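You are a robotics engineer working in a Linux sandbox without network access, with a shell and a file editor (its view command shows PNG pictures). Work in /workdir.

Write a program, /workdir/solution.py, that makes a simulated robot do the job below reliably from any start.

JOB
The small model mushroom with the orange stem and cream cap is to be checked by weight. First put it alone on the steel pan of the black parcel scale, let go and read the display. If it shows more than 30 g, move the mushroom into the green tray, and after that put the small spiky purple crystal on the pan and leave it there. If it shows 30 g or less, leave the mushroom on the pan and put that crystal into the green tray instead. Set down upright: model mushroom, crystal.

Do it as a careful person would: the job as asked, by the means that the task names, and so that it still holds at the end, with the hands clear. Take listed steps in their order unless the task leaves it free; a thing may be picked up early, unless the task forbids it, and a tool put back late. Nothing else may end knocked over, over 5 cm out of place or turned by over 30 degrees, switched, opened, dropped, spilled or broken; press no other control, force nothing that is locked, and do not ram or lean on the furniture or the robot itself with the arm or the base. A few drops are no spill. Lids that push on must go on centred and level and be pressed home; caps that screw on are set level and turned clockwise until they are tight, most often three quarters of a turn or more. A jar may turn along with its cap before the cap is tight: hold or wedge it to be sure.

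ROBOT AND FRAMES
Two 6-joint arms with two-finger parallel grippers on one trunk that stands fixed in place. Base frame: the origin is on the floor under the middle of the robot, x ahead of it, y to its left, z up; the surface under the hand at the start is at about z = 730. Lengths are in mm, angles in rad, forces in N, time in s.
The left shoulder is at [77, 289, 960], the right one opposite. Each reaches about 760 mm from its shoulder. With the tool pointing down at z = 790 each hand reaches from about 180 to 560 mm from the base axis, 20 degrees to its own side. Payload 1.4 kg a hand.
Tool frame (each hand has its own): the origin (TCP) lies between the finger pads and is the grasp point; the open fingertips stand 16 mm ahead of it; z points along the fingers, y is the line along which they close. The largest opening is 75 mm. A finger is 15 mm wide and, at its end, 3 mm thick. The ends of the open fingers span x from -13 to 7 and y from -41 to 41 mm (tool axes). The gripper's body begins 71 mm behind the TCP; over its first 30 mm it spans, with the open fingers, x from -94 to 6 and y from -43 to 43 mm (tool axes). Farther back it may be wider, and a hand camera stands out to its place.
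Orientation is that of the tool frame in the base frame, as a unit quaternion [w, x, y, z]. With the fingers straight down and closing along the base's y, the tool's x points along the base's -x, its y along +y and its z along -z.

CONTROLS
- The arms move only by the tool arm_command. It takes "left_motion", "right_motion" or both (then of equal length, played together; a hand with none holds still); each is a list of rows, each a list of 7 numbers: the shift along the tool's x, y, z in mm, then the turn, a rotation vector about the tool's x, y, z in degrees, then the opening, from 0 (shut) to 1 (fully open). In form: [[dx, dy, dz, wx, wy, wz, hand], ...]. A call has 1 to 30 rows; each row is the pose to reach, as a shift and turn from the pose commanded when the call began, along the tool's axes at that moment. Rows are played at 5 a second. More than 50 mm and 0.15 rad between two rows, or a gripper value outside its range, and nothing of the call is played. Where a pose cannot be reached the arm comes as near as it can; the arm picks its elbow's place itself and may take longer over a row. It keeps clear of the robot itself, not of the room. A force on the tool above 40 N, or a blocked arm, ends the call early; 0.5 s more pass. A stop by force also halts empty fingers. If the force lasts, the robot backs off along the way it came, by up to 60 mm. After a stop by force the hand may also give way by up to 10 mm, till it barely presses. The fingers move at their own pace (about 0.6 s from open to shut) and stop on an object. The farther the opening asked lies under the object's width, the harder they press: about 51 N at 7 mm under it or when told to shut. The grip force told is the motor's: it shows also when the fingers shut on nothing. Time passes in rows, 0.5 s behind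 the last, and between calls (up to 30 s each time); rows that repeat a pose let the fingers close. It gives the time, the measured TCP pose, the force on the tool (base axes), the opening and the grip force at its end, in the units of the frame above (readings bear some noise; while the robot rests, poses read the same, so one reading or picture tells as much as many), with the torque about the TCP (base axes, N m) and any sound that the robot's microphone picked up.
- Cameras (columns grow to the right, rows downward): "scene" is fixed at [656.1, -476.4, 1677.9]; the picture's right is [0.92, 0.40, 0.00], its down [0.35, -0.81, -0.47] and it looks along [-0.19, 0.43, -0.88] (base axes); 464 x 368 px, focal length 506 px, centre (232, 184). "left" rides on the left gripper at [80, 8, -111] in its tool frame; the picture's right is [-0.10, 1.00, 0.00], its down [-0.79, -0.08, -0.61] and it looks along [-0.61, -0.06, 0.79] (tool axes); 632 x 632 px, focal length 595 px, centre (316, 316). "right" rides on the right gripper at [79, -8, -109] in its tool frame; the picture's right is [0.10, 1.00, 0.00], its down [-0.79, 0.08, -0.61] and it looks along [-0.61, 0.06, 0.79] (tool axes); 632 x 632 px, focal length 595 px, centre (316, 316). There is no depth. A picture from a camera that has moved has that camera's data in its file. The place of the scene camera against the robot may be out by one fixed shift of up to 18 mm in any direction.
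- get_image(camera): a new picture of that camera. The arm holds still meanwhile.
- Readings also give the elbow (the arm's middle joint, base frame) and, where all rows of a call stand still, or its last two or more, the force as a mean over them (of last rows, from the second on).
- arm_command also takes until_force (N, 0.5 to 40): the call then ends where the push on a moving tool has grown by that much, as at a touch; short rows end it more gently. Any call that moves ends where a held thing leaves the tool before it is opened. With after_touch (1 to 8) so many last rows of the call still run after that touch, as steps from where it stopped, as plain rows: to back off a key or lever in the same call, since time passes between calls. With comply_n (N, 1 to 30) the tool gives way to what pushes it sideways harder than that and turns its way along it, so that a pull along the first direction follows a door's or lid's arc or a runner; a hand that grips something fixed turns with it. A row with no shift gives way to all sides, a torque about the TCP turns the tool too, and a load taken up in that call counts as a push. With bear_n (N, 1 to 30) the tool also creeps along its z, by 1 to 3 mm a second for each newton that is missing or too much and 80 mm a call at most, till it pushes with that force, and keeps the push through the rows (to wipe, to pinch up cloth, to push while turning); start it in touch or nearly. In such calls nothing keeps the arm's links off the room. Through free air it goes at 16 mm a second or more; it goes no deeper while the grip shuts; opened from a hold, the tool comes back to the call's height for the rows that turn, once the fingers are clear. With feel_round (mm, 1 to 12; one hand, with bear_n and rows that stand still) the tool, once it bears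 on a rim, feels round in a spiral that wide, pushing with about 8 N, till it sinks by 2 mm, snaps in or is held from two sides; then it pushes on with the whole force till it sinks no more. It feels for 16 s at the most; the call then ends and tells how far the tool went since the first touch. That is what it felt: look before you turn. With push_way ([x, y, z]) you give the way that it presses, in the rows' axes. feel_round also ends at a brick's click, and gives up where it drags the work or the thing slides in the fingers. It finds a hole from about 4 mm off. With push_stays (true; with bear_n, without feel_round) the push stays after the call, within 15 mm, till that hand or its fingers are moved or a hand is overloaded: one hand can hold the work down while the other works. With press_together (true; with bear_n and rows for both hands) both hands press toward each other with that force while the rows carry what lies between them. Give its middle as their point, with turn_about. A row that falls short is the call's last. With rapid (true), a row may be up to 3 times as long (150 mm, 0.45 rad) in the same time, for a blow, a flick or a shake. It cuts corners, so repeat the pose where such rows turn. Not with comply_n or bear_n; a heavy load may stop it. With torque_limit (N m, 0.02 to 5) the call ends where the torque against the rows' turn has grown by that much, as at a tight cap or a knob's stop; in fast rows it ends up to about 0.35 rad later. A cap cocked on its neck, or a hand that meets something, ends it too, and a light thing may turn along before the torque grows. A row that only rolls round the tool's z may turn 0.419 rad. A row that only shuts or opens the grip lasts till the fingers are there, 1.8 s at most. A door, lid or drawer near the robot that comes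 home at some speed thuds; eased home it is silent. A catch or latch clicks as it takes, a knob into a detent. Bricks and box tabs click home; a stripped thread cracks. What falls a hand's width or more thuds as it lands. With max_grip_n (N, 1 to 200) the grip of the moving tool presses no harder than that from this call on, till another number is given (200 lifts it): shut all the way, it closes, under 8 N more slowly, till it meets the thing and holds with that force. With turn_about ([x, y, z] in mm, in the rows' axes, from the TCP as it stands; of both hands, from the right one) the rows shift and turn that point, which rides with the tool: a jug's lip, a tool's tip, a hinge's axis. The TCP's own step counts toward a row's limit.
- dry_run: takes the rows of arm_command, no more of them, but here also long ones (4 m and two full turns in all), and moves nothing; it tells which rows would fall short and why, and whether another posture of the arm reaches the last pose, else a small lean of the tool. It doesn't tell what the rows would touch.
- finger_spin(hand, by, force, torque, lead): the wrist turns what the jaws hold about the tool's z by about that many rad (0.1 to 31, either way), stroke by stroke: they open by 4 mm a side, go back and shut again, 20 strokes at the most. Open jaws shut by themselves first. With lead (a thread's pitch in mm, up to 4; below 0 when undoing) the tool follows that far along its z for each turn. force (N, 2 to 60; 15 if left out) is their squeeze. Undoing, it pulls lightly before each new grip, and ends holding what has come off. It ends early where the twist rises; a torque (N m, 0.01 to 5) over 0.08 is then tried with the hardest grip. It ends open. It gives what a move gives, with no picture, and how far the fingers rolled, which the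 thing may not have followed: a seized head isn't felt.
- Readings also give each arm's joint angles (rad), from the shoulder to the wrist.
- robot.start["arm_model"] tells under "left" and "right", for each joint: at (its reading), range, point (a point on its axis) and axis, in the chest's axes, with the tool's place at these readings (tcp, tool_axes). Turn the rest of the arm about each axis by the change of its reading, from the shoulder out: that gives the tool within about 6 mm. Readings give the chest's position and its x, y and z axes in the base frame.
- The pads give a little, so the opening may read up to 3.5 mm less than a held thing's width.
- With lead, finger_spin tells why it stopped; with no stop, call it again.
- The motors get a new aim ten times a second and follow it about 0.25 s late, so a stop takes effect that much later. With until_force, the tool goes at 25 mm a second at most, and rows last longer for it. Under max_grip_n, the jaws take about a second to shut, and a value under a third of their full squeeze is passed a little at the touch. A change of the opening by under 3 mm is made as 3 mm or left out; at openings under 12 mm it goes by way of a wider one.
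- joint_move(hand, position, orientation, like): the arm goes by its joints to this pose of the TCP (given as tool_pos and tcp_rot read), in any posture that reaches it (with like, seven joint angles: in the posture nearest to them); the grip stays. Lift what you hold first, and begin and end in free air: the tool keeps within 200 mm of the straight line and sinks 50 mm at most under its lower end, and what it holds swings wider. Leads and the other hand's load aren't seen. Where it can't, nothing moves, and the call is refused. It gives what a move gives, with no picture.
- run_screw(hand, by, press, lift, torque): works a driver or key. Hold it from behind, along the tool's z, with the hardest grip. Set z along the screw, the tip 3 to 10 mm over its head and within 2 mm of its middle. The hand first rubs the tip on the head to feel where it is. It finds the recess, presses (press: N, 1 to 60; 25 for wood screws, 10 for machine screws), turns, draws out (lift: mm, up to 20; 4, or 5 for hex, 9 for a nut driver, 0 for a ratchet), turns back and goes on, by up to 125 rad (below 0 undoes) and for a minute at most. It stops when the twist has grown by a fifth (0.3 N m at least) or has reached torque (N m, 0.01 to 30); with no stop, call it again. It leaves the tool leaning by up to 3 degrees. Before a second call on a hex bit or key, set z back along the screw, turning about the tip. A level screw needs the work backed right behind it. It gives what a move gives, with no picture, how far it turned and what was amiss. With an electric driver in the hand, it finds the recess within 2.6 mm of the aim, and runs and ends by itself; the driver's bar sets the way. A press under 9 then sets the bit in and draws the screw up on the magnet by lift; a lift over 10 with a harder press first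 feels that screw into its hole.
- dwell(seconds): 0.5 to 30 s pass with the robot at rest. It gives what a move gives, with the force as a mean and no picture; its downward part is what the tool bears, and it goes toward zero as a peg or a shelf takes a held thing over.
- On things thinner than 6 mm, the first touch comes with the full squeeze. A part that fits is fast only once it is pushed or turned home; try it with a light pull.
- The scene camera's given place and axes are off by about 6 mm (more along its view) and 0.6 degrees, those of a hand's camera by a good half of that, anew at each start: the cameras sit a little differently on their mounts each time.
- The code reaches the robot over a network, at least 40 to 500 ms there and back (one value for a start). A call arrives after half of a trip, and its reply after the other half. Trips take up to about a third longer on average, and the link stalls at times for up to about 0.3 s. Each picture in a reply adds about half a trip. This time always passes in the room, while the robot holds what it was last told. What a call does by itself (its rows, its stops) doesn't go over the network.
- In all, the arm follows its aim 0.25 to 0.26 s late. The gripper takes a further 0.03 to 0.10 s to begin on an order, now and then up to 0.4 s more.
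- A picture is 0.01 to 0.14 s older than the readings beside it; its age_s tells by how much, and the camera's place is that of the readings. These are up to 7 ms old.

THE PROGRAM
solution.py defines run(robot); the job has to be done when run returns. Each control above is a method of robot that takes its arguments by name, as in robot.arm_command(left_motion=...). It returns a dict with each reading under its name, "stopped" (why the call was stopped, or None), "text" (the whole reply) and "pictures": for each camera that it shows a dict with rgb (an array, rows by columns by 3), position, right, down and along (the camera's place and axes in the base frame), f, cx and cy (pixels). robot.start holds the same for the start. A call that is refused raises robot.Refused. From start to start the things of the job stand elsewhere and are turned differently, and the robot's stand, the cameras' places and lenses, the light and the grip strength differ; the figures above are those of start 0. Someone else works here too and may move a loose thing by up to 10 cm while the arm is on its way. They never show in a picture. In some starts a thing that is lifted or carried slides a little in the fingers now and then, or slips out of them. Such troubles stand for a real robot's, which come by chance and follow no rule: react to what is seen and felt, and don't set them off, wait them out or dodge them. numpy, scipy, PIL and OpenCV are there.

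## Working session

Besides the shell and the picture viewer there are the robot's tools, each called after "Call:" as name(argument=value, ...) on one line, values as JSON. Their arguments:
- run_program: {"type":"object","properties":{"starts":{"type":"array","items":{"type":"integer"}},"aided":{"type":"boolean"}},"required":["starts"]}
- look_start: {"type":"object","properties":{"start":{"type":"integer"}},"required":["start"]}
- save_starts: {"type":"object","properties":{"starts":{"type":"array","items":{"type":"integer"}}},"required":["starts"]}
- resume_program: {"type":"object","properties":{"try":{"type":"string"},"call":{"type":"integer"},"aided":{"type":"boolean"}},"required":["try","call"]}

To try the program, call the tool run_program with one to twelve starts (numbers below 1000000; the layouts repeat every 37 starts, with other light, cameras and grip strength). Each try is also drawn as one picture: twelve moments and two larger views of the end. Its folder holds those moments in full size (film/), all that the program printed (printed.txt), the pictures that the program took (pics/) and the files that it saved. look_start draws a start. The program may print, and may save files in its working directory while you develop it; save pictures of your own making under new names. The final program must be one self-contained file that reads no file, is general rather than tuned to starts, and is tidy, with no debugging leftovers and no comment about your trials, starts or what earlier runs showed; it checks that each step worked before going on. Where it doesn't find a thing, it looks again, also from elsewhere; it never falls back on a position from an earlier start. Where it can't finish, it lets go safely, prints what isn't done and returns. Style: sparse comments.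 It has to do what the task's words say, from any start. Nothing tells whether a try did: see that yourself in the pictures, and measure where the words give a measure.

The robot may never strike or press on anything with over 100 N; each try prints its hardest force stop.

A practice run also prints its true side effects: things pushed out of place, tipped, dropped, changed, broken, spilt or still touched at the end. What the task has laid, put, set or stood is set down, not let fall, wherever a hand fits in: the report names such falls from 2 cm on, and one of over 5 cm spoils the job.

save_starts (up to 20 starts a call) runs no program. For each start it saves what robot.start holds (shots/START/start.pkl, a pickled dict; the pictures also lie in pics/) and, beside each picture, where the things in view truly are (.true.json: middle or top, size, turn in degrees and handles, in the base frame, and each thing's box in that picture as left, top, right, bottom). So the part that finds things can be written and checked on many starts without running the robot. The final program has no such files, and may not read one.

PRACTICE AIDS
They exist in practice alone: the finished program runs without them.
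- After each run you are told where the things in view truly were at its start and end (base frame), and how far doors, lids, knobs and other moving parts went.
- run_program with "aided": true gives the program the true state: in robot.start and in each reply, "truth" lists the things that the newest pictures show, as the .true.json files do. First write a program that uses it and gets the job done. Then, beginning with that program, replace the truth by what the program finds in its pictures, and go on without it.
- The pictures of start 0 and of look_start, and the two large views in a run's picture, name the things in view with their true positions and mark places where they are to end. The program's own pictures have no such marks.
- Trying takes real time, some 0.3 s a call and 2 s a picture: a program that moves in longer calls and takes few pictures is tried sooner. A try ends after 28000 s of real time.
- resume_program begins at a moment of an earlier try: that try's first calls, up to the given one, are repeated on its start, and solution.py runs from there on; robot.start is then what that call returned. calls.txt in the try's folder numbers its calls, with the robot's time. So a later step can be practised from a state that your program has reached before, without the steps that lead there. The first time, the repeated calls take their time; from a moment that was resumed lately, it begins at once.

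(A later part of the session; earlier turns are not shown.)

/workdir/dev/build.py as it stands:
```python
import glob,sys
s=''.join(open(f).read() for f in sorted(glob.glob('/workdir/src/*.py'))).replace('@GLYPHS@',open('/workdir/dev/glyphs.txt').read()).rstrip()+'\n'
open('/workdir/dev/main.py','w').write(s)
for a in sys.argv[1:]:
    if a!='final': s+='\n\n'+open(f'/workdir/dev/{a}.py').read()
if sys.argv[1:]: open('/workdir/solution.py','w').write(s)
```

Call:
run_program(starts=[1,3,7,11,17,19,24,30], aided=true)

```text
start 1: the program ran to its end; ended at 242 s after 153 calls; force stops 0; side effects: none; picture: runs/054_start1/film.png
truly, at the start (base frame, mm): model mushroom middle [552.0, -199.0, 761.0], turned 63.0 degrees; parcel scale pan top [468.0, 90.0, 748.0], turned -90.0 degrees; finished parts tray middle [663.0, 55.0, 740.0], turned -13.0 degrees; model crystal middle [552.0, -130.0, 751.0], turned 59.0 degrees; parcel scale tare button middle [364.0, 35.0, 749.0], slid to -0.0 (shut 0.0, open 2.0); parcel scale middle [450.0, 90.0, 739.0], turned -90.0 degrees; ring diorama middle [450.0, -365.0, 829.0], turned -142.0 degrees; model cat middle [369.0, -268.0, 750.0], turned -126.0 degrees; model penguin middle [385.0, -150.0, 747.0], turned -144.0 degrees; model frog middle [450.0, -160.0, 745.0], turned -142.0 degrees; model turtle middle [386.0, -208.0, 738.0], turned -121.0 degrees
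truly, at the end (base frame, mm): model mushroom middle [647.0, 57.0, 765.0], turned 152.0 degrees; parcel scale pan top [468.0, 90.0, 748.0], turned -90.0 degrees; finished parts tray middle [663.0, 55.0, 740.0], turned -13.0 degrees; model crystal middle [472.0, 86.0, 769.0], turned 92.0 degrees; ring diorama middle [450.0, -365.0, 829.0], turned -142.0 degrees; model cat middle [369.0, -268.0, 750.0], turned -126.0 degrees; model turtle middle [386.0, -208.0, 738.0], turned -121.0 degrees
truly, parts that move: parcel scale tare button slides from 0 (shut) to 2 (open) mm: -0 at the start, -0 to -0 on the way, -0 at the end; first jointed lizard sixth link turns from -30 (shut) to 30 (open) degrees: -14 at the start, -14 to -14 on the way, -14 at the end; first jointed lizard fifth link turns from -30 (shut) to 30 (open) degrees: -22 at the start, -22 to -22 on the way, -22 at the end; first jointed lizard fourth link turns from -30 (shut) to 30 (open) degrees: -16 at the start, -16 to -16 on the way, -16 at the end; first jointed lizard third link turns from -30 (shut) to 30 (open) degrees: 8 at the start, 8 to 8 on the way, 8 at the end; first jointed lizard second link turns from -30 (shut) to 30 (open) degrees: 18 at the start, 18 to 18 on the way, 18 at the end; second jointed lizard sixth link turns from -30 (shut) to 30 (open) degrees: -14 at the start, -14 to -14 on the way, -14 at the end; first jointed lizard first link turns from -30 (shut) to 30 (open) degrees: 14 at the start, 14 to 14 on the way, 14 at the end
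The display shows 55 g.
Trying again: laid on its side.
Done.

start 3: the program ran to its end; ended at 247 s after 182 calls; force stops 0; side effects: none; picture: runs/054_start3/film.png
truly, at the start (base frame, mm): model mushroom middle [532.0, -228.0, 761.0], turned -139.0 degrees; parcel scale pan top [468.0, 90.0, 748.0], turned -90.0 degrees; finished parts tray middle [664.0, 168.0, 740.0], turned -151.0 degrees; model crystal middle [374.0, -64.0, 751.0], turned -20.0 degrees; parcel scale tare button middle [364.0, 35.0, 749.0], slid to -0.0 (shut 0.0, open 2.0); parcel scale middle [450.0, 90.0, 739.0], turned -90.0 degrees; ring diorama middle [450.0, -365.0, 829.0], turned -142.0 degrees; model cat middle [369.0, -268.0, 750.0], turned -126.0 degrees; model turtle middle [386.0, -208.0, 738.0], turned -121.0 degrees; model penguin middle [385.0, -150.0, 747.0], turned -144.0 degrees; model frog middle [450.0, -160.0, 745.0], turned -142.0 degrees
truly, at the end (base frame, mm): model mushroom middle [665.0, 166.0, 765.0], turned -105.0 degrees; parcel scale pan top [468.0, 90.0, 748.0], turned -90.0 degrees; finished parts tray middle [664.0, 168.0, 740.0], turned -151.0 degrees; model crystal middle [470.0, 90.0, 769.0], turned -80.0 degrees; ring diorama middle [450.0, -365.0, 829.0], turned -142.0 degrees; model cat middle [369.0, -268.0, 750.0], turned -126.0 degrees; model turtle middle [386.0, -208.0, 738.0], turned -121.0 degrees; model penguin middle [385.0, -150.0, 747.0], turned -144.0 degrees
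truly, parts that move: parcel scale tare button slides from 0 (shut) to 2 (open) mm: -0 at the start, -0 to -0 on the way, -0 at the end; first jointed lizard sixth link turns from -30 (shut) to 30 (open) degrees: -14 at the start, -14 to -14 on the way, -14 at the end; first jointed lizard fifth link turns from -30 (shut) to 30 (open) degrees: -22 at the start, -22 to -22 on the way, -22 at the end; first jointed lizard fourth link turns from -30 (shut) to 30 (open) degrees: -16 at the start, -16 to -16 on the way, -16 at the end; first jointed lizard third link turns from -30 (shut) to 30 (open) degrees: 8 at the start, 8 to 8 on the way, 8 at the end; first jointed lizard second link turns from -30 (shut) to 30 (open) degrees: 18 at the start, 18 to 18 on the way, 18 at the end; second jointed lizard sixth link turns from -30 (shut) to 30 (open) degrees: -14 at the start, -14 to -14 on the way, -14 at the end; first jointed lizard first link turns from -30 (shut) to 30 (open) degrees: 14 at the start, 14 to 14 on the way, 14 at the end
Trying again: the mushroom is not where it was.
The display shows 55 g.
Trying again: the left arm stopped: stopped in row 12 (left hand): the held thing left the tool; the commanded pose is now the measured one.
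Trying again: laid on its side.
Done.

start 7: the program ran to its end; ended at 331 s after 188 calls; force stops 0; side effects: none; picture: runs/054_start7/film.png
truly, at the start (base frame, mm): model mushroom middle [513.0, -217.0, 761.0], turned -165.0 degrees; parcel scale pan top [418.0, 90.0, 748.0], turned -90.0 degrees; finished parts tray middle [651.0, 166.0, 740.0], turned -61.0 degrees; model crystal middle [361.0, -68.0, 751.0], turned 142.0 degrees; ring diorama middle [400.0, -365.0, 829.0], turned -142.0 degrees; parcel scale tare button middle [314.0, 35.0, 749.0], slid to -0.0 (shut 0.0, open 2.0); parcel scale middle [400.0, 90.0, 739.0], turned -90.0 degrees; model cat middle [319.0, -268.0, 750.0], turned -126.0 degrees; model turtle middle [336.0, -208.0, 738.0], turned -121.0 degrees; model penguin middle [335.0, -150.0, 747.0], turned -144.0 degrees; model frog middle [400.0, -160.0, 745.0], turned -142.0 degrees; first jointed lizard sixth link middle [560.0, -248.0, 735.0], turned to -14.0 degrees (shut -30.0, open 30.0)
truly, at the end (base frame, mm): model mushroom middle [654.0, 165.0, 765.0], turned -47.0 degrees; parcel scale pan top [418.0, 90.0, 748.0], turned -90.0 degrees; finished parts tray middle [651.0, 166.0, 740.0], turned -61.0 degrees; model crystal middle [425.0, 89.0, 769.0], turned 152.0 degrees; ring diorama middle [400.0, -365.0, 829.0], turned -142.0 degrees; model cat middle [319.0, -268.0, 750.0], turned -126.0 degrees; model turtle middle [336.0, -208.0, 738.0], turned -121.0 degrees
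truly, parts that move: parcel scale tare button slides from 0 (shut) to 2 (open) mm: -0 at the start, -0 to -0 on the way, -0 at the end; first jointed lizard sixth link turns from -30 (shut) to 30 (open) degrees: -14 at the start, -14 to -14 on the way, -14 at the end; first jointed lizard fifth link turns from -30 (shut) to 30 (open) degrees: -22 at the start, -22 to -22 on the way, -22 at the end; first jointed lizard fourth link turns from -30 (shut) to 30 (open) degrees: -16 at the start, -16 to -16 on the way, -16 at the end; second jointed lizard sixth link turns from -30 (shut) to 30 (open) degrees: -14 at the start, -14 to -14 on the way, -14 at the end; first jointed lizard third link turns from -30 (shut) to 30 (open) degrees: 8 at the start, 8 to 8 on the way, 8 at the end; first jointed lizard second link turns from -30 (shut) to 30 (open) degrees: 18 at the start, 18 to 18 on the way, 18 at the end; second jointed lizard fifth link turns from -30 (shut) to 30 (open) degrees: -22 at the start, -22 to -22 on the way, -22 at the end
Trying again: the mushroom is not where it was.
The display shows 55 g.
Trying again: laid on its side.
Trying again: the mushroom is not where it was set down.
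Done.

start 11: the program ran to its end; ended at 312 s after 199 calls; force stops 0; side effects: none; picture: runs/054_start11/film.png
truly, at the start (base frame, mm): model mushroom middle [521.0, -163.0, 761.0], turned -121.0 degrees; parcel scale pan top [418.0, 140.0, 748.0], turned -90.0 degrees; finished parts tray middle [624.0, 225.0, 740.0], turned 158.0 degrees; model crystal middle [376.0, 14.0, 751.0], turned 130.0 degrees; ring diorama middle [400.0, -315.0, 829.0], turned -142.0 degrees; parcel scale middle [400.0, 140.0, 739.0], turned -90.0 degrees; parcel scale tare button middle [314.0, 85.0, 749.0], slid to -0.0 (shut 0.0, open 2.0); model cat middle [319.0, -218.0, 750.0], turned -126.0 degrees; model turtle middle [336.0, -158.0, 738.0], turned -121.0 degrees; second jointed lizard sixth link middle [595.0, -230.0, 735.0], turned to -14.0 degrees (shut -30.0, open 30.0); first jointed lizard sixth link middle [560.0, -198.0, 735.0], turned to -14.0 degrees (shut -30.0, open 30.0); ring diorama middle [720.0, -330.0, 829.0], turned -145.0 degrees; second jointed lizard fifth link middle [622.0, -229.0, 735.0], turned to -22.0 degrees (shut -30.0, open 30.0); model frog middle [400.0, -110.0, 745.0], turned -142.0 degrees; first jointed lizard fifth link middle [588.0, -186.0, 736.0], turned to -22.0 degrees (shut -30.0, open 30.0); model penguin middle [335.0, -100.0, 747.0], turned -144.0 degrees
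truly, at the end (base frame, mm): model mushroom middle [625.0, 228.0, 765.0], turned -69.0 degrees; parcel scale pan top [418.0, 140.0, 748.0], turned -90.0 degrees; finished parts tray middle [624.0, 225.0, 740.0], turned 158.0 degrees; model crystal middle [426.0, 150.0, 769.0], turned 168.0 degrees; ring diorama middle [400.0, -315.0, 829.0], turned -142.0 degrees; model cat middle [319.0, -218.0, 750.0], turned -126.0 degrees; model turtle middle [336.0, -158.0, 738.0], turned -121.0 degrees
truly, parts that move: parcel scale tare button slides from 0 (shut) to 2 (open) mm: -0 at the start, -0 to -0 on the way, -0 at the end; second jointed lizard sixth link turns from -30 (shut) to 30 (open) degrees: -14 at the start, -14 to -14 on the way, -14 at the end; first jointed lizard sixth link turns from -30 (shut) to 30 (open) degrees: -14 at the start, -14 to -14 on the way, -14 at the end; second jointed lizard fifth link turns from -30 (shut) to 30 (open) degrees: -22 at the start, -22 to -22 on the way, -22 at the end; first jointed lizard fifth link turns from -30 (shut) to 30 (open) degrees: -22 at the start, -22 to -22 on the way, -22 at the end; second jointed lizard fourth link turns from -30 (shut) to 30 (open) degrees: -16 at the start, -16 to -16 on the way, -16 at the end; first jointed lizard fourth link turns from -30 (shut) to 30 (open) degrees: -16 at the start, -16 to -16 on the way, -16 at the end; first jointed lizard third link turns from -30 (shut) to 30 (open) degrees: 8 at the start, 8 to 8 on the way, 8 at the end
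Trying again: the mushroom is not where it was.
Trying again: laid on its side.
The display shows 55 g.
Done.

start 17: the program ran to its end; ended at 364 s after 181 calls; force stops 0; side effects: none; picture: runs/054_start17/film.png
truly, at the start (base frame, mm): model mushroom middle [560.0, -248.0, 761.0], turned -65.0 degrees; parcel scale pan top [468.0, 40.0, 748.0], turned -90.0 degrees; finished parts tray middle [690.0, 26.0, 740.0], turned -73.0 degrees; model crystal middle [538.0, -127.0, 751.0], turned 9.0 degrees; ring diorama middle [450.0, -415.0, 829.0], turned -142.0 degrees; parcel scale tare button middle [364.0, -15.0, 749.0], slid to -0.0 (shut 0.0, open 2.0); model cat middle [369.0, -318.0, 750.0], turned -126.0 degrees; parcel scale middle [450.0, 40.0, 739.0], turned -90.0 degrees; model turtle middle [386.0, -258.0, 738.0], turned -121.0 degrees; model penguin middle [385.0, -200.0, 747.0], turned -144.0 degrees; model frog middle [450.0, -210.0, 745.0], turned -142.0 degrees
truly, at the end (base frame, mm): model mushroom middle [684.0, 51.0, 765.0], turned 24.0 degrees; parcel scale pan top [468.0, 40.0, 748.0], turned -90.0 degrees; finished parts tray middle [690.0, 26.0, 740.0], turned -73.0 degrees; model crystal middle [457.0, 32.0, 769.0], turned 30.0 degrees; ring diorama middle [450.0, -415.0, 829.0], turned -142.0 degrees; model cat middle [369.0, -318.0, 750.0], turned -126.0 degrees; model turtle middle [386.0, -258.0, 738.0], turned -121.0 degrees; model penguin middle [385.0, -200.0, 747.0], turned -144.0 degrees; model frog middle [450.0, -210.0, 745.0], turned -142.0 degrees
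truly, parts that move: parcel scale tare button slides from 0 (shut) to 2 (open) mm: -0 at the start, -0 to -0 on the way, -0 at the end; first jointed lizard sixth link turns from -30 (shut) to 30 (open) degrees: -14 at the start, -14 to -14 on the way, -14 at the end; first jointed lizard fifth link turns from -30 (shut) to 30 (open) degrees: -22 at the start, -22 to -22 on the way, -22 at the end; first jointed lizard fourth link turns from -30 (shut) to 30 (open) degrees: -16 at the start, -16 to -16 on the way, -16 at the end; second jointed lizard sixth link turns from -30 (shut) to 30 (open) degrees: -14 at the start, -14 to -14 on the way, -14 at the end; first jointed lizard third link turns from -30 (shut) to 30 (open) degrees: 8 at the start, 8 to 8 on the way, 8 at the end; first jointed lizard second link turns from -30 (shut) to 30 (open) degrees: 18 at the start, 18 to 18 on the way, 18 at the end; second jointed lizard fifth link turns from -30 (shut) to 30 (open) degrees: -22 at the start, -22 to -22 on the way, -22 at the end
The display shows 55 g.
Trying again: laid on its side.
Trying again: the mushroom is not where it was set down.
Done.

start 19: the program ran to its end; ended at 254 s after 162 calls; force stops 0; side effects: none; picture: runs/054_start19/film.png
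truly, at the start (base frame, mm): model mushroom middle [499.0, -280.0, 761.0], turned 88.0 degrees; parcel scale pan top [468.0, 40.0, 748.0], turned -90.0 degrees; finished parts tray middle [660.0, -22.0, 740.0], turned 109.0 degrees; model crystal middle [405.0, -106.0, 751.0], turned 123.0 degrees; parcel scale tare button middle [364.0, -15.0, 749.0], slid to -0.0 (shut 0.0, open 2.0); ring diorama middle [450.0, -415.0, 829.0], turned -142.0 degrees; parcel scale middle [450.0, 40.0, 739.0], turned -90.0 degrees; model cat middle [369.0, -318.0, 750.0], turned -126.0 degrees; model turtle middle [386.0, -258.0, 738.0], turned -121.0 degrees; model penguin middle [385.0, -200.0, 747.0], turned -144.0 degrees; model frog middle [450.0, -210.0, 745.0], turned -142.0 degrees
truly, at the end (base frame, mm): model mushroom middle [658.0, -9.0, 765.0], turned 158.0 degrees; parcel scale pan top [468.0, 40.0, 748.0], turned -90.0 degrees; finished parts tray middle [660.0, -22.0, 740.0], turned 109.0 degrees; model crystal middle [474.0, 45.0, 769.0], turned 133.0 degrees; ring diorama middle [450.0, -415.0, 829.0], turned -142.0 degrees; model cat middle [369.0, -318.0, 750.0], turned -126.0 degrees; model turtle middle [386.0, -258.0, 738.0], turned -121.0 degrees; model penguin middle [385.0, -200.0, 747.0], turned -144.0 degrees; model frog middle [450.0, -210.0, 745.0], turned -142.0 degrees
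truly, parts that move: parcel scale tare button slides from 0 (shut) to 2 (open) mm: -0 at the start, -0 to -0 on the way, -0 at the end; first jointed lizard sixth link turns from -30 (shut) to 30 (open) degrees: -14 at the start, -14 to -14 on the way, -14 at the end; first jointed lizard fifth link turns from -30 (shut) to 30 (open) degrees: -22 at the start, -22 to -22 on the way, -22 at the end; first jointed lizard fourth link turns from -30 (shut) to 30 (open) degrees: -16 at the start, -16 to -16 on the way, -16 at the end; first jointed lizard third link turns from -30 (shut) to 30 (open) degrees: 8 at the start, 8 to 8 on the way, 8 at the end; first jointed lizard second link turns from -30 (shut) to 30 (open) degrees: 18 at the start, 18 to 18 on the way, 18 at the end; second jointed lizard sixth link turns from -30 (shut) to 30 (open) degrees: -14 at the start, -14 to -14 on the way, -14 at the end; second jointed lizard fifth link turns from -30 (shut) to 30 (open) degrees: -22 at the start, -22 to -22 on the way, -22 at the end
The display shows 55 g.
Trying again: laid on its side.
Done.

start 24: the program ran to its end; ended at 307 s after 168 calls; force stops 0; side effects: none; picture: runs/054_start24/film.png
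truly, at the start (base frame, mm): model mushroom middle [524.0, -195.0, 761.0], turned 145.0 degrees; parcel scale pan top [418.0, 90.0, 748.0], turned -90.0 degrees; finished parts tray middle [629.0, 124.0, 740.0], turned 131.0 degrees; model crystal middle [419.0, -52.0, 751.0], turned -38.0 degrees; ring diorama middle [400.0, -365.0, 829.0], turned -142.0 degrees; parcel scale tare button middle [314.0, 35.0, 749.0], slid to -0.0 (shut 0.0, open 2.0); parcel scale middle [400.0, 90.0, 739.0], turned -90.0 degrees; model cat middle [319.0, -268.0, 750.0], turned -126.0 degrees; model turtle middle [336.0, -208.0, 738.0], turned -121.0 degrees; model penguin middle [335.0, -150.0, 747.0], turned -144.0 degrees; model frog middle [400.0, -160.0, 745.0], turned -142.0 degrees
truly, at the end (base frame, mm): model mushroom middle [629.0, 123.0, 765.0], turned -141.0 degrees; parcel scale pan top [418.0, 90.0, 748.0], turned -90.0 degrees; finished parts tray middle [629.0, 124.0, 740.0], turned 131.0 degrees; model crystal middle [417.0, 86.0, 769.0], turned -10.0 degrees; ring diorama middle [400.0, -365.0, 829.0], turned -142.0 degrees; model cat middle [319.0, -268.0, 750.0], turned -126.0 degrees; model turtle middle [336.0, -208.0, 738.0], turned -121.0 degrees; model penguin middle [335.0, -150.0, 747.0], turned -144.0 degrees
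truly, parts that move: parcel scale tare button slides from 0 (shut) to 2 (open) mm: -0 at the start, -0 to -0 on the way, -0 at the end; first jointed lizard sixth link turns from -30 (shut) to 30 (open) degrees: -14 at the start, -14 to -14 on the way, -14 at the end; first jointed lizard fifth link turns from -30 (shut) to 30 (open) degrees: -22 at the start, -22 to -22 on the way, -22 at the end; first jointed lizard fourth link turns from -30 (shut) to 30 (open) degrees: -16 at the start, -16 to -16 on the way, -16 at the end; second jointed lizard sixth link turns from -30 (shut) to 30 (open) degrees: -14 at the start, -14 to -14 on the way, -14 at the end; first jointed lizard third link turns from -30 (shut) to 30 (open) degrees: 8 at the start, 8 to 8 on the way, 8 at the end; first jointed lizard second link turns from -30 (shut) to 30 (open) degrees: 18 at the start, 18 to 18 on the way, 18 at the end; second jointed lizard fifth link turns from -30 (shut) to 30 (open) degrees: -22 at the start, -22 to -22 on the way, -22 at the end
The display shows 55 g.
Trying again: laid on its side.
Trying again: the crystal is not where it was set down.
Done.

start 30: the program ran to its end; ended at 469 s after 267 calls; force stops 0; side effects: none; picture: runs/054_start30/film.png
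truly, at the start (base frame, mm): model mushroom middle [535.0, -147.0, 761.0], turned -28.0 degrees; parcel scale pan top [418.0, 90.0, 748.0], turned -90.0 degrees; finished parts tray middle [625.0, 163.0, 740.0], turned 9.0 degrees; model crystal middle [434.0, -93.0, 751.0], turned -15.0 degrees; ring diorama middle [400.0, -365.0, 829.0], turned -142.0 degrees; parcel scale tare button middle [314.0, 35.0, 749.0], slid to -0.0 (shut 0.0, open 2.0); parcel scale middle [400.0, 90.0, 739.0], turned -90.0 degrees; model cat middle [319.0, -268.0, 750.0], turned -126.0 degrees; model turtle middle [336.0, -208.0, 738.0], turned -121.0 degrees; model penguin middle [335.0, -150.0, 747.0], turned -144.0 degrees; model frog middle [400.0, -160.0, 745.0], turned -142.0 degrees; first jointed lizard sixth link middle [560.0, -248.0, 735.0], turned to -14.0 degrees (shut -30.0, open 30.0)
truly, at the end (base frame, mm): model mushroom middle [673.0, 149.0, 765.0], turned -64.0 degrees; parcel scale pan top [418.0, 83.0, 748.0], turned -94.0 degrees; finished parts tray middle [665.0, 152.0, 740.0], turned 7.0 degrees; model crystal middle [418.0, 92.0, 769.0], turned 5.0 degrees; ring diorama middle [400.0, -365.0, 829.0], turned -142.0 degrees; model cat middle [319.0, -268.0, 750.0], turned -126.0 degrees; model turtle middle [336.0, -208.0, 738.0], turned -121.0 degrees; model penguin middle [335.0, -150.0, 747.0], turned -144.0 degrees; model frog middle [400.0, -160.0, 745.0], turned -142.0 degrees
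truly, parts that move: parcel scale tare button slides from 0 (shut) to 2 (open) mm: -0 at the start, -0 to -0 on the way, -0 at the end; first jointed lizard sixth link turns from -30 (shut) to 30 (open) degrees: -14 at the start, -14 to -14 on the way, -14 at the end; first jointed lizard third link turns from -30 (shut) to 30 (open) degrees: 8 at the start, 8 to 8 on the way, 8 at the end; first jointed lizard second link turns from -30 (shut) to 30 (open) degrees: 18 at the start, 18 to 18 on the way, 18 at the end; first jointed lizard fifth link turns from -30 (shut) to 30 (open) degrees: -22 at the start, -22 to -22 on the way, -22 at the end; first jointed lizard fourth link turns from -30 (shut) to 30 (open) degrees: -16 at the start, -16 to -16 on the way, -16 at the end; second jointed lizard sixth link turns from -30 (shut) to 30 (open) degrees: -14 at the start, -14 to -14 on the way, -14 at the end; first jointed lizard first link turns from -30 (shut) to 30 (open) degrees: 14 at the start, 14 to 14 on the way, 14 at the end
The display shows 55 g.
Trying again: laid on its side.
Trying again: the left arm stopped: stopped in row 6 (left hand): the held thing left the tool; the commanded pose is now the measured one.
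Trying again: the left arm stopped: stopped in row 4 (left hand): the held thing left the tool; the commanded pose is now the measured one.
Trying again: the left arm fell short.
Done.
```

```bash
cd /workdir && grep -n "TOPPLE" -A200 runs/054_start30/log.txt | grep "TOPPLE\|MOVED\|TROUBLE\|measure\|cheapest\|check_hold\|grip \|place ok" | cut -c1-200 | head -60
```

```text
119:147.7 #84 TOPPLE mushroom [603.9 150.4 734. ] 214.78413623574244 [ 584.4  139.1  782.  -123.7   26.   -12.3]
123-157.9 #87 MOVED finished parts tray [625.0, 163.0, 740.0] [624.0, 162.0, 740.0]
124-157.9 #87 grip 75.0 74.8 [587.  139.  783.5]
126-164.7 #89 grip 0 0.0 [587.6 138.5 827.5]
128-168.6 #91 grip 75.0 75.1 [560.8 154.7 882.4]
137-179.1 #95 measure mushroom (array([604.3, 146. , 754.8]), array([-52. , -23.4])) exp [596.9 132.6 734. ] true ([578.0, 138.0, 757.0], 84, -70.0)
139-179.1 #95 cheapest_move 183.0 ('left', array([ 566. ,  129.9,  775.4, -155.7,   11.5,  -34.3]), array([622.9, 158.6, 765.3, -39.2,   0. ,  50. ]))
140-179.1 #95 cheapest_move 21.6 ('left', array([557.7, 124.9, 767.6,  24.3,   0. ,  44.3]), array([401. , 247.3, 777.4,  68.4,   0. , -40. ]))
144-187.7 #97 measure mushroom (array([607.4, 145.8, 752.3]), array([-52.1, -23.1])) exp [604.3 146.  753.2] true ([578.0, 138.0, 757.0], 84, -70.0)
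151-202.0 #105 MOVED finished parts tray [624.0, 162.0, 740.0] [625.0, 160.0, 740.0]
152-202.0 #105 grip 0 48.1 [560.  123.6 765.9]
153-203.8 #106 MOVED finished parts tray [625.0, 160.0, 740.0] [621.0, 160.0, 740.0]
155-203.8 #106 check_hold grip in tool [ 2.5  1.7 11.9] axis [-52.1 -23. ] foot [604.7 146.6 784.9] true ([578.0, 137.0, 790.0], 83, -70.0)
158-207.0 #107 MOVED finished parts tray [621.0, 160.0, 740.0] [619.0, 161.0, 740.0]
159-207.0 #107 STOPPED stopped in row 6 (left hand): the held thing left the tool; the commanded pose is now the measured one
160-207.0 #107 follow TROUBLE the left arm stopped: stopped in row 6 (left hand): the held thing left the tool; the commanded pose is now the measured one
161-207.0 #107 place TROUBLE the left arm stopped: stopped in row 6 (left hand): the held thing left the tool; the commanded pose is now the measured one
162-208.4 #108 grip 0 0.0 [508.9 184.3 811.4]
164-212.7 #110 grip 75.0 75.1 [472.  165.1 866.1]
173-221.0 #114 measure mushroom (array([581.8, 134. , 762.7]), array([-54.8, -15.6])) exp [573.1 124.3 734. ] true ([552.0, 128.0, 762.0], 68, -169.0)
175-221.0 #114 cheapest_move 289.4 ('left', array([ 541.6,  123.8,  776.9, -164.1,   11.5,  -34.3]), array([622.9, 158.6, 765.3, -39.2,   0. ,  50. ]))
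176-221.0 #114 cheapest_move 16.7 ('left', array([532.6, 120. , 765.1,  15.9,   0. ,  44.3]), array([401. , 247.3, 777.4,  68.4,   0. , -40. ]))
180-230.0 #116 measure mushroom (array([583.2, 129.9, 762.3]), array([-55.2, -14.4])) exp [581.8 134.  762.7] true ([552.0, 128.0, 762.0], 68, -169.0)
183-232.2 #118 measure mushroom (array([582.4, 129.8, 762.8]), array([-55.1, -14.5])) exp [583.2 129.9 762.3] true ([552.0, 128.0, 762.0], 68, -169.0)
187-242.5 #123 MOVED finished parts tray [619.0, 161.0, 740.0] [620.0, 161.0, 740.0]
188-242.5 #123 grip 0 49.0 [535.  116.4 765.7]
189-245.5 #124 MOVED finished parts tray [620.0, 161.0, 740.0] [614.0, 160.0, 740.0]
190-245.5 #124 STOPPED stopped in row 4 (left hand): the held thing left the tool; the commanded pose is now the measured one
191-245.5 #124 follow TROUBLE the left arm stopped: stopped in row 4 (left hand): the held thing left the tool; the commanded pose is now the measured one
192-245.5 #124 pick TROUBLE the left arm stopped: stopped in row 4 (left hand): the held thing left the tool; the commanded pose is now the measured one
193-247.0 #125 grip 0 0.0 [535.2 114.9 806.7]
194-249.7 #126 MOVED finished parts tray [614.0, 160.0, 740.0] [615.0, 160.0, 740.0]
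196-251.6 #127 grip 75.0 74.8 [451.2  95.9 860.2]
205-259.7 #131 measure mushroom (array([571.4, 123.8, 765.8]), array([-54.7,  -9. ])) exp [548.7 118.5 730. ] true ([536.0, 123.0, 760.0], 99, 31.0)
207-259.7 #131 cheapest_move 637.0 ('right', array([ 530.5,  117. ,  767. , -170.6,    0. ,  -44.6]), array([595.1, 152.5, 765.1,  65.2,   0. ,  60. ]))
208-259.7 #131 cheapest_move 18.8 ('left', array([521.9, 115.6, 751.7,   9.4,   0. ,  34.6]), array([374. , 249. , 755.1, -90. ,   0. ,  14.3]))
212-268.5 #133 measure mushroom (array([569.1, 122.1, 765.5]), array([-54.8,  -7.7])) exp [571.4 123.8 760. ] true ([536.0, 123.0, 760.0], 99, 31.0)
219-274.7 #139 measure mushroom (array([568.1, 120.6, 768.4]), array([-54.6,  -7.7])) exp [569.1 122.1 765.5] true ([536.0, 123.0, 760.0], 99, 31.0)
225-286.2 #146 grip 0 49.0 [518.1 112.8 757.8]
227-287.9 #148 check_hold grip in tool [-2.   0.1 -1.5] axis [-54.9  -8.8] foot [561.3 121.1 804.3] true ([535.0, 123.0, 792.0], 99, 36.0)
230-292.8 #149 STOPPED stopped in row 11 (left hand): the held thing left the tool; the commanded pose is now the measured one
231-292.8 #149 follow TROUBLE the left arm stopped: stopped in row 11 (left hand): the held thing left the tool; the commanded pose is now the measured one
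232-292.8 #149 place TROUBLE the left arm stopped: stopped in row 11 (left hand): the held thing left the tool; the commanded pose is now the measured one
233-294.3 #150 grip 0 39.4 [442.8 226.  775.2]
235-297.9 #151 MOVED parcel scale tare button [314.0, 35.0, 749.0] [311.0, 35.0, 749.0]
236-297.9 #151 MOVED parcel scale [400.0, 90.0, 739.0] [400.0, 84.0, 739.0]
237-297.9 #151 MOVED finished parts tray [615.0, 160.0, 740.0] [658.0, 151.0, 740.0]
239-297.9 #152 check_hold grip in tool [-2.   0.1 -1.5] axis [-54.  -10.4] foot [569.1 125.1 803.4] true ([540.0, 136.0, 764.0], 95, 104.0)
244-302.6 #156 check_hold grip in tool [-2.   0.1 -1.5] axis [-54.3 -10. ] foot [567.3 120.7 802. ] true ([539.0, 131.0, 766.0], 96, 103.0)
246-302.6 #157 check_hold grip in tool [-2.   0.1 -1.5] axis [-54.2 -10.5] foot [568.  120.6 802.4] true ([539.0, 131.0, 766.0], 96, 102.0)
248-307.3 #158 MOVED finished parts tray [658.0, 151.0, 740.0] [660.0, 151.0, 740.0]
250-307.3 #159 check_hold grip in tool [-2.   0.1 -1.5] axis [-53.7 -10.1] foot [574.9 119.7 792. ] true ([546.0, 131.0, 753.0], 88, 126.0)
251-309.5 #160 MOVED finished parts tray [660.0, 151.0, 740.0] [662.0, 152.0, 740.0]
255-313.8 #163 nudge TROUBLE the left arm fell short
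256-313.8 #163 place TROUBLE the left arm fell short
257-315.2 #164 grip 0 34.8 [537.4 111.6 777.7]
259-317.9 #166 MOVED finished parts tray [662.0, 152.0, 740.0] [663.0, 152.0, 740.0]
262-320.6 #168 MOVED finished parts tray [663.0, 152.0, 740.0] [664.0, 152.0, 740.0]
264-322.3 #169 grip 41.8 41.8 [534.5 112.6 775.1]
265-323.9 #170 grip 66.0 65.8 [533.9 112.2 774.7]
```

```bash
cd /workdir && python3 dev/build.py dbg light
```

```text
(no output)
```

Call:
run_program(starts=[1,14,27,33], aided=true)

```text
start 1: the program ran to its end; ended at 228 s after 120 calls; force stops 0; side effects: crystal tipped; model crystal was let fall 4 cm into its place; picture: runs/055_start1/film.png
truly, at the start (base frame, mm): model mushroom middle [552.0, -199.0, 761.0], turned 63.0 degrees; parcel scale pan top [468.0, 90.0, 748.0], turned -90.0 degrees; finished parts tray middle [663.0, 55.0, 740.0], turned -13.0 degrees; model crystal middle [552.0, -130.0, 751.0], turned 59.0 degrees; parcel scale tare button middle [364.0, 35.0, 749.0], slid to -0.0 (shut 0.0, open 2.0); parcel scale middle [450.0, 90.0, 739.0], turned -90.0 degrees; ring diorama middle [450.0, -365.0, 829.0], turned -142.0 degrees; model cat middle [369.0, -268.0, 750.0], turned -126.0 degrees; model penguin middle [385.0, -150.0, 747.0], turned -144.0 degrees; model frog middle [450.0, -160.0, 745.0], turned -142.0 degrees; model turtle middle [386.0, -208.0, 738.0], turned -121.0 degrees
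truly, at the end (base frame, mm): model mushroom middle [466.0, 88.0, 779.0], turned 169.0 degrees; finished parts tray middle [663.0, 55.0, 740.0], turned -13.0 degrees; model crystal middle [640.0, -81.0, 745.0], turned -107.0 degrees; ring diorama middle [450.0, -365.0, 829.0], turned -142.0 degrees; model cat middle [369.0, -268.0, 750.0], turned -126.0 degrees; model turtle middle [386.0, -208.0, 738.0], turned -121.0 degrees
truly, parts that move: parcel scale tare button slides from 0 (shut) to 2 (open) mm: -0 at the start, -0 to -0 on the way, -0 at the end; first jointed lizard sixth link turns from -30 (shut) to 30 (open) degrees: -14 at the start, -14 to -14 on the way, -14 at the end; first jointed lizard fifth link turns from -30 (shut) to 30 (open) degrees: -22 at the start, -22 to -22 on the way, -22 at the end; first jointed lizard fourth link turns from -30 (shut) to 30 (open) degrees: -16 at the start, -16 to -16 on the way, -16 at the end; first jointed lizard third link turns from -30 (shut) to 30 (open) degrees: 8 at the start, 8 to 8 on the way, 8 at the end; first jointed lizard second link turns from -30 (shut) to 30 (open) degrees: 18 at the start, 18 to 18 on the way, 18 at the end; second jointed lizard sixth link turns from -30 (shut) to 30 (open) degrees: -14 at the start, -14 to -14 on the way, -14 at the end; first jointed lizard first link turns from -30 (shut) to 30 (open) degrees: 14 at the start, 14 to 14 on the way, 14 at the end
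The display shows 55 g.
Trying again: the left arm stopped: stopped in row 6 (left hand): the held thing left the tool; the commanded pose is now the measured one.
Trying again: there is no safe way to move the crystal.
Trying again: there is no safe way to move the crystal.
Trying again: there is no safe way to move the crystal.
Trying again: there is no safe way to move the crystal.
Trying again: there is no safe way to move the crystal.
Trying again: there is no safe way to move the crystal.
Trying again: there is no safe way to move the crystal.
Stopped: the crystal could not be brought to the tray. Not done: standing the crystal on the tray; the last check.

start 14: the program ran to its end; ended at 269 s after 173 calls; force stops 0; side effects: none; picture: runs/055_start14/film.png
truly, at the start (base frame, mm): model mushroom middle [522.0, -160.0, 761.0], turned -107.0 degrees; parcel scale pan top [468.0, 90.0, 748.0], turned -90.0 degrees; finished parts tray middle [695.0, 152.0, 740.0], turned 90.0 degrees; model crystal middle [510.0, -67.0, 751.0], turned -166.0 degrees; parcel scale tare button middle [364.0, 35.0, 749.0], slid to -0.0 (shut 0.0, open 2.0); parcel scale middle [450.0, 90.0, 739.0], turned -90.0 degrees; ring diorama middle [450.0, -365.0, 829.0], turned -142.0 degrees; model cat middle [369.0, -268.0, 750.0], turned -126.0 degrees; model penguin middle [385.0, -150.0, 747.0], turned -144.0 degrees; model turtle middle [386.0, -208.0, 738.0], turned -121.0 degrees; model frog middle [450.0, -160.0, 745.0], turned -142.0 degrees
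truly, at the end (base frame, mm): model mushroom middle [466.0, 85.0, 779.0], turned -92.0 degrees; finished parts tray middle [696.0, 152.0, 740.0], turned 91.0 degrees; model crystal middle [697.0, 149.0, 755.0], turned 75.0 degrees; ring diorama middle [450.0, -365.0, 829.0], turned -142.0 degrees; model cat middle [369.0, -268.0, 750.0], turned -126.0 degrees; model turtle middle [386.0, -208.0, 738.0], turned -121.0 degrees; model penguin middle [385.0, -150.0, 747.0], turned -144.0 degrees
truly, parts that move: parcel scale tare button slides from 0 (shut) to 2 (open) mm: -0 at the start, -0 to -0 on the way, -0 at the end; first jointed lizard sixth link turns from -30 (shut) to 30 (open) degrees: -14 at the start, -14 to -14 on the way, -14 at the end; first jointed lizard fifth link turns from -30 (shut) to 30 (open) degrees: -22 at the start, -22 to -22 on the way, -22 at the end; first jointed lizard fourth link turns from -30 (shut) to 30 (open) degrees: -16 at the start, -16 to -16 on the way, -16 at the end; second jointed lizard sixth link turns from -30 (shut) to 30 (open) degrees: -14 at the start, -14 to -14 on the way, -14 at the end; first jointed lizard third link turns from -30 (shut) to 30 (open) degrees: 8 at the start, 8 to 8 on the way, 8 at the end; first jointed lizard second link turns from -30 (shut) to 30 (open) degrees: 18 at the start, 18 to 18 on the way, 18 at the end; second jointed lizard fifth link turns from -30 (shut) to 30 (open) degrees: -22 at the start, -22 to -22 on the way, -22 at the end
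The display shows 55 g.
Trying again: the left arm stopped: stopped in row 5 (left hand): the held thing left the tool; the commanded pose is now the measured one.
Trying again: the crystal is not where it was.
Trying again: the crystal is not where it was set down.
Done.

start 27: the program ran to its end; ended at 132 s after 108 calls; force stops 0; side effects: none; picture: runs/055_start27/film.png
truly, at the start (base frame, mm): model mushroom middle [526.0, -173.0, 761.0], turned 75.0 degrees; parcel scale pan top [468.0, 140.0, 748.0], turned -90.0 degrees; finished parts tray middle [640.0, 87.0, 740.0], turned 94.0 degrees; model crystal middle [528.0, 8.0, 751.0], turned 164.0 degrees; ring diorama middle [450.0, -315.0, 829.0], turned -142.0 degrees; parcel scale tare button middle [364.0, 85.0, 749.0], slid to -0.0 (shut 0.0, open 2.0); parcel scale middle [450.0, 140.0, 739.0], turned -90.0 degrees; model cat middle [369.0, -218.0, 750.0], turned -126.0 degrees; model penguin middle [385.0, -100.0, 747.0], turned -144.0 degrees; model turtle middle [386.0, -158.0, 738.0], turned -121.0 degrees; model frog middle [450.0, -110.0, 745.0], turned -142.0 degrees; first jointed lizard sixth link middle [610.0, -198.0, 735.0], turned to -14.0 degrees (shut -30.0, open 30.0); second jointed lizard sixth link middle [645.0, -230.0, 735.0], turned to -14.0 degrees (shut -30.0, open 30.0)
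truly, at the end (base frame, mm): model mushroom middle [468.0, 142.0, 779.0], turned 113.0 degrees; finished parts tray middle [640.0, 84.0, 740.0], turned 94.0 degrees; model crystal middle [635.0, 88.0, 755.0], turned 130.0 degrees; ring diorama middle [450.0, -315.0, 829.0], turned -142.0 degrees; model cat middle [369.0, -218.0, 750.0], turned -126.0 degrees
truly, parts that move: parcel scale tare button slides from 0 (shut) to 2 (open) mm: -0 at the start, -0 to -0 on the way, -0 at the end; first jointed lizard sixth link turns from -30 (shut) to 30 (open) degrees: -14 at the start, -14 to -14 on the way, -14 at the end; second jointed lizard sixth link turns from -30 (shut) to 30 (open) degrees: -14 at the start, -14 to -14 on the way, -14 at the end; first jointed lizard fifth link turns from -30 (shut) to 30 (open) degrees: -22 at the start, -22 to -22 on the way, -22 at the end; first jointed lizard fourth link turns from -30 (shut) to 30 (open) degrees: -16 at the start, -16 to -16 on the way, -16 at the end; first jointed lizard third link turns from -30 (shut) to 30 (open) degrees: 8 at the start, 8 to 8 on the way, 8 at the end; first jointed lizard second link turns from -30 (shut) to 30 (open) degrees: 18 at the start, 18 to 18 on the way, 18 at the end; second jointed lizard fifth link turns from -30 (shut) to 30 (open) degrees: -22 at the start, -22 to -22 on the way, -22 at the end
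The display shows 55 g.
Done.

start 33: the program ran to its end; ended at 130 s after 108 calls; force stops 0; side effects: none; picture: runs/055_start33/film.png
truly, at the start (base frame, mm): model mushroom middle [631.0, -159.0, 761.0], turned -6.0 degrees; parcel scale pan top [518.0, 140.0, 748.0], turned -90.0 degrees; finished parts tray middle [732.0, 151.0, 740.0], turned -2.0 degrees; model crystal middle [516.0, 4.0, 751.0], turned 14.0 degrees; parcel scale tare button middle [414.0, 85.0, 749.0], slid to -0.0 (shut 0.0, open 2.0); ring diorama middle [500.0, -315.0, 829.0], turned -142.0 degrees; parcel scale middle [500.0, 140.0, 739.0], turned -90.0 degrees; model cat middle [420.0, -218.0, 750.0], turned -126.0 degrees; model penguin middle [435.0, -100.0, 747.0], turned -144.0 degrees; model turtle middle [436.0, -158.0, 738.0], turned -121.0 degrees; model frog middle [500.0, -110.0, 745.0], turned -142.0 degrees
truly, at the end (base frame, mm): model mushroom middle [496.0, 116.0, 779.0], turned 48.0 degrees; finished parts tray middle [733.0, 151.0, 740.0], turned -2.0 degrees; model crystal middle [699.0, 154.0, 755.0], turned -16.0 degrees; ring diorama middle [500.0, -315.0, 829.0], turned -142.0 degrees; model cat middle [420.0, -218.0, 750.0], turned -126.0 degrees
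truly, parts that move: parcel scale tare button slides from 0 (shut) to 2 (open) mm: -0 at the start, -0 to -0 on the way, -0 at the end; first jointed lizard sixth link turns from -30 (shut) to 30 (open) degrees: -14 at the start, -14 to -14 on the way, -14 at the end; first jointed lizard fifth link turns from -30 (shut) to 30 (open) degrees: -22 at the start, -22 to -22 on the way, -22 at the end; first jointed lizard fourth link turns from -30 (shut) to 30 (open) degrees: -16 at the start, -16 to -16 on the way, -16 at the end; second jointed lizard sixth link turns from -30 (shut) to 30 (open) degrees: -14 at the start, -14 to -14 on the way, -14 at the end; first jointed lizard third link turns from -30 (shut) to 30 (open) degrees: 8 at the start, 8 to 8 on the way, 8 at the end; first jointed lizard second link turns from -30 (shut) to 30 (open) degrees: 18 at the start, 18 to 18 on the way, 18 at the end; second jointed lizard fifth link turns from -30 (shut) to 30 (open) degrees: -22 at the start, -22 to -22 on the way, -22 at the end
The display shows 55 g.
Done.
```

```bash
cd /workdir && grep -n "read_face" -A200 runs/055_start1/log.txt | grep -v " route \| align \|survey\|candidates" | cut -c1-210 | sed -n 6,44p; grep -n "cheapest\|TROUBLE\|measure crystal\|check_hold" runs/055_start14/log.txt | tail -32 | cut -c1-200; ls runs/055_start1/pics/*.png | tail -22 | sed 's/.*\///' | tr '\n' ' '
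```

```text
92-104.2 #65 locate ok
96-104.2 #66 locate ok
97-104.2 #66 bring ok
101-104.2 #67 locate ok
102-104.2 #67 cheapest_move 8.9 ('left', array([ 554.1, -121.7,  749.9,  -40.5,    0. ,   45. ]), array([637.1,  75. , 753.9, -59.1,   0. ,  45. ]))
104-110.9 #68 follow l to [516.  -89.2 799.9 -40.5   0.   45. ] err [ 1.1  0.4  2.2  0.1 -0.1  0.2] lead [-2.8 -1.4 -5.9] w 75.0
105-110.9 #69 measure crystal (array([ 559.7, -121.5,  738. ]), array([0., 0.])) exp [ 558.9 -125.8  730. ] true ([552.0, -130.0, 751.0], 0, 59.0)
106-112.9 #70 follow l to [516.8 -85.  807.9 -40.5   0.   45. ] err [  0.4   3.9 -10.4   0.3   0.1  -0.8] lead [-0.4  0.6  7.6] w 54.1
107-114.1 #71 follow l to [516.8 -85.  807.9 -40.5   0.   45. ] err [-1.1  1.3 -0.9 -0.  -0.  -0.7] lead [ 0.8 -5.4 12.2] w 54.1
108-115.1 #72 follow l to [516.8 -85.  807.9 -40.5   0.   45. ] err [-1.4  0.6 -0.6 -0.2 -0.1 -0.7] lead [ 0.9 -4.8 10.7] w 54.1
109-116.2 #73 follow l to [516.8 -85.  807.9 -40.5   0.   45. ] err [ 1.9 -1.8  3.3 -0.  -0.   0.8] lead [-0.7 -2.4  7.3] w 54.1
110-117.2 #74 follow l to [516.8 -85.  807.9 -40.5   0.   45. ] err [-2.   1.  -2.1 -0.1  0.  -0.3] lead [-4.   1.3 -9.1] w 54.1
111-117.2 #75 measure crystal (array([ 559.7, -121. ,  738.1]), array([0., 0.])) exp [ 559.7 -121.5  738. ] true ([552.0, -130.0, 751.0], 0, 59.0)
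112-119.5 #76 follow l to [ 554.8 -116.9  764.   -40.5    0.    45. ] err [ 0.7  1.4  2.   0.1 -0.1 -0.1] lead [-1.8  0.1 -7.7] w 54.1
113-119.5 #77 measure crystal (array([ 561.5, -120.4,  737. ]), array([0., 0.])) exp [ 559.7 -121.   738.1] true ([552.0, -130.0, 751.0], 0, 59.0)
114-121.2 #78 follow l to [ 556.6 -116.2  756.9  -40.5    0.    45. ] err [ 0.7 -1.2  1.6  0.1 -0.1  0.4] lead [-1.1  1.5 -8.6] w 54.1
115-122.2 #79 follow l to [ 556.6 -116.2  756.9  -40.5    0.    45. ] err [ 0.4 -1.1  1.5 -0.2 -0.1  0.3] lead [ -1.9   3.1 -10.4] w 54.1
116-122.2 #80 measure crystal (array([ 562.8, -119.6,  736.5]), array([0., 0.])) exp [ 561.5 -120.4  737. ] true ([552.0, -130.0, 751.0], 0, 59.0)
117-122.2 #82 correct_height -6.5
118-126.5 #83 grip 0 30.3 [ 555.1 -114.5  750.3]
119-127.9 #84 follow l to [ 555.1 -114.5  776.3  -40.7   -0.    44.3] err [ 0.2 -0.2 -2.7 -0.  -0.  -0. ] lead [ 3.1 -1.5 12.9] w 30.3
120-127.9 #85 check_hold grip in tool [-5.3 -0.6 -1.3] axis [ 0.6 -2.2] foot [ 557.  -116.2  755.8] true ([551.0, -131.0, 773.0], 1, 55.0)
121-127.9 #85 pick ok
123-131.7 #86 STOPPED stopped in row 6 (left hand): the held thing left the tool; the commanded pose is now the measured one
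124-131.7 #86 follow TROUBLE the left arm stopped: stopped in row 6 (left hand): the held thing left the tool; the commanded pose is now the measured one
125-131.7 #86 place TROUBLE the left arm stopped: stopped in row 6 (left hand): the held thing left the tool; the commanded pose is now the measured one
126-133.2 #87 grip 0 0.0 [506.6 -31.2 798.4]
127-135.4 #88 follow l to [467.3  -0.2 848.4 -38.1  -0.1  45. ] err [ 2.1 -2.1  1.5  0.2  0.   0.6] lead [-2.4  2.7  3.4] w 0.0
128-137.6 #89 grip 75.0 75.0 [469.1  -2.4 849.5]
130-142.1 #90 follow l to [ 272.   497.7 1010.    43.     0.    20.1] err [ 1.4  0.7 -2.8 -0.   0.  -0.4] lead [-1.9  0.8  1.4] w 75.0
136-146.1 #92 follow r to [ 392.6 -110.4  884.9   31.     0.    17.2] err [-2.   4.   0.4 -0.1  0.3  0.1] lead [ 3.3 -1.1 -1.6] w 75.0
137-146.1 #93 measure crystal None exp [506.6 -31.2 730. ] true ([640.0, -81.0, 745.0], 95, -107.0)
139-148.5 #94 follow r to [ 427.5 -126.   907.3   48.2    0.    25.8] err [-1.7  2.1  0.1  0.2 -0.2  0. ] lead [ 5.1 -0.8  6.4] w 75.0
140-148.5 #95 measure crystal (array([640.9, -52.6, 747. ]), array([ 24.3, -51.8])) exp [506.6 -31.2 730. ] true ([640.0, -81.0, 745.0], 95, -107.0)
141-148.5 #95 locate ok
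142-148.5 #95 cheapest_move 2623.1 ('right', array([648. , -70.4, 762.9, -64.9,  11.5, -38.4]), array([650.8,  62.4, 752.8,  44.1,   0. ,  55. ]))
143-148.5 #95 cheapest_move 305.5 ('left', array([648.2, -66.8, 754.2, -64.9,  11.5,  51.6]), array([371.5, -55.6, 749.1, -60. ,   0. ,  51.6]))
145-155.7 #96 follow r to [ 272.  -497.7 1010.   -43.     0.    20.1] err [-3.1  0.1 -2.9 -0.3 -0.1 -0.3] lead [ 2.7 -1.9  2.6] w 75.0
151-160.3 #98 follow r to [ 519.7 -129.6  884.9   21.4    0.    17.2] err [-1.7  1.2  2.5 -0.1 -0.1  0.3] lead [ 1.5 -0.6 -4.7] w 75.0
118:114.8 #80 follow TROUBLE the left arm stopped: stopped in row 5 (left hand): the held thing left the tool; the commanded pose is now the measured one
119:114.8 #80 place TROUBLE the left arm stopped: stopped in row 5 (left hand): the held thing left the tool; the commanded pose is now the measured one
131:128.5 #87 measure crystal None exp [528.1 -89.2 730. ] true ([540.0, -87.0, 744.0], 129, -3.0)
134:130.7 #89 measure crystal None exp [528.1 -89.2 730. ] true ([540.0, -87.0, 744.0], 129, -3.0)
137:132.9 #91 measure crystal None exp [528.6 -88.9 730. ] true ([540.0, -87.0, 744.0], 129, -3.0)
140:135.2 #93 measure crystal None exp [528.6 -88.9 730. ] true ([540.0, -87.0, 744.0], 129, -3.0)
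143:137.4 #95 measure crystal (array([520.2, -79.5, 762. ]), array([-23. , -52.4])) exp [470.8 -87.3 730. ] true ([540.0, -87.0, 744.0], 129, -3.0)
145:137.4 #95 cheapest_move 1448.6 ('right', array([ 511.4,  -96.5,  766.6, -113.7,   11.5,  -38.4]), array([680.4, 107.2, 752.8,  45.9,   0. ,  55. ]))
146:137.4 #95 cheapest_move 30.6 ('left', array([ 514.3,  -93.6,  763.5, -113.7,   11.5,   36.6]), array([371.2, 287.1, 750.8,  60. ,   0. ,  36.6]))
151:149.8 #98 measure crystal (array([524.5, -92.8, 761.3]), array([49.2, 29.1])) exp [520.2 -79.5 762. ] true ([540.0, -87.0, 744.0], 129, -3.0)
152:149.8 #98 pick TROUBLE the crystal is not where it was
162:161.0 #103 measure crystal (array([517.2, -74.7, 756. ]), array([ 41.8, -32.6])) exp [528.1 -89.2 730. ] true ([540.0, -87.0, 744.0], 129, -3.0)
164:161.0 #103 cheapest_move inf None
165:161.0 #103 cheapest_move 22.6 ('right', array([528. , -83.1, 752.3, -38. ,   0. ,  22.7]), array([371.3, 223.3, 750.2,  60. ,   0. ,  41.6]))
168:167.2 #105 measure crystal (array([517.4, -80.3, 765.5]), array([ 18.8, -45.9])) exp [517.2 -74.7 752.2] true ([540.0, -87.0, 744.0], 129, -3.0)
169:167.2 #105 pick TROUBLE 
171:168.9 #106 cheapest_move inf None
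172:168.9 #106 cheapest_move 24.4 ('right', array([521.9, -92. , 759.8, -67.8,  11.5,  15. ]), array([371.3, 223.3, 750.2,  60. ,   0. ,  41.6]))
175:174.0 #108 measure crystal (array([523.3, -77.2, 762.8]), array([ 16.4, -32.9])) exp [517.4 -80.3 765.5] true ([540.0, -87.0, 744.0], 129, -3.0)
177:175.8 #110 measure crystal (array([524.1, -77.6, 762.4]), array([ 11.7, -30.1])) exp [523.3 -77.2 762.8] true ([540.0, -87.0, 744.0], 129, -3.0)
184:185.1 #118 check_hold grip in tool [ 1.9 -3.3 -5.6] axis [ 14.  -55.5] foot [515.7 -60.2 777.2] true ([529.0, -90.0, 763.0], 91, 19.0)
188:194.4 #121 check_hold grip in tool [-0.4 -2.2 -1.9] axis [28.7 44.2] foot [359.1 210.1 769.4] true ([383.0, 244.0, 764.0], 72, 155.0)
190:196.3 #124 check_hold grip in tool [-0.4 -2.3 -2.3] axis [28.6 44. ] foot [358.9 206.6 756. ] true ([380.0, 238.0, 751.0], 73, 155.0)
199:205.3 #132 measure crystal (array([358.7, 209. , 757.3]), array([30.1, 48.6])) exp [359.6 205.9 755.7] true ([379.0, 235.0, 744.0], 94, 150.0)
200:205.3 #132 cheapest_move 10.8 ('left', array([369.1, 225.8, 762.3,  58.3,   0. , -43.4]), array([678.3, 154.1, 753.3, -25.9,   0. ,  50. ]))
205:214.4 #135 measure crystal (array([357.2, 208.4, 752.2]), array([28.7, 49.5])) exp [358.7 209.  757.3] true ([379.0, 235.0, 744.0], 94, 150.0)
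208:217.3 #138 measure crystal (array([357.8, 210.5, 752.3]), array([28.6, 49.5])) exp [357.2 208.4 752.2] true ([379.0, 235.0, 744.0], 94, 150.0)
216:229.0 #147 check_hold grip in tool [-7.8 -0.5  1.9] axis [30.2 47.9] foot [359.6 212.3 778.2] true ([381.0, 234.0, 768.0], 93, 146.0)
220:238.1 #150 check_hold grip in tool [-7.  -0.7  0.5] axis [ 3.7 -3.1] foot [676.9 152.6 772.2] true ([693.0, 151.0, 795.0], 2, 75.0)
223:240.6 #153 check_hold grip in tool [-12.   -0.8   7.5] axis [ 2.3 -2.5] foot [685.2 149.5 742.6] true ([693.0, 150.0, 764.0], 2, 75.0)
238:255.1 #166 measure crystal None exp [689.1 147.5 733.5] true ([697.0, 149.0, 755.0], 0, 75.0)
247:263.8 #170 measure crystal (array([682.9, 148.3, 738.5]), array([0., 0.])) exp [685.9 141.4 734. ] true ([697.0, 149.0, 755.0], 0, 75.0)
082_left.png 090_left.png 092_left.png 095_left.png 096_scene.png 097_left.png 100_left.png 108_scene.png 110_right.png 112_right.png 115_scene.png 117_right.png 120_scene.png 122_right.png 125_scene.png 127_right.png 130_scene.png 132_right.png 135_scene.png 137_right.png 140_scene.png 142_right.png 
```

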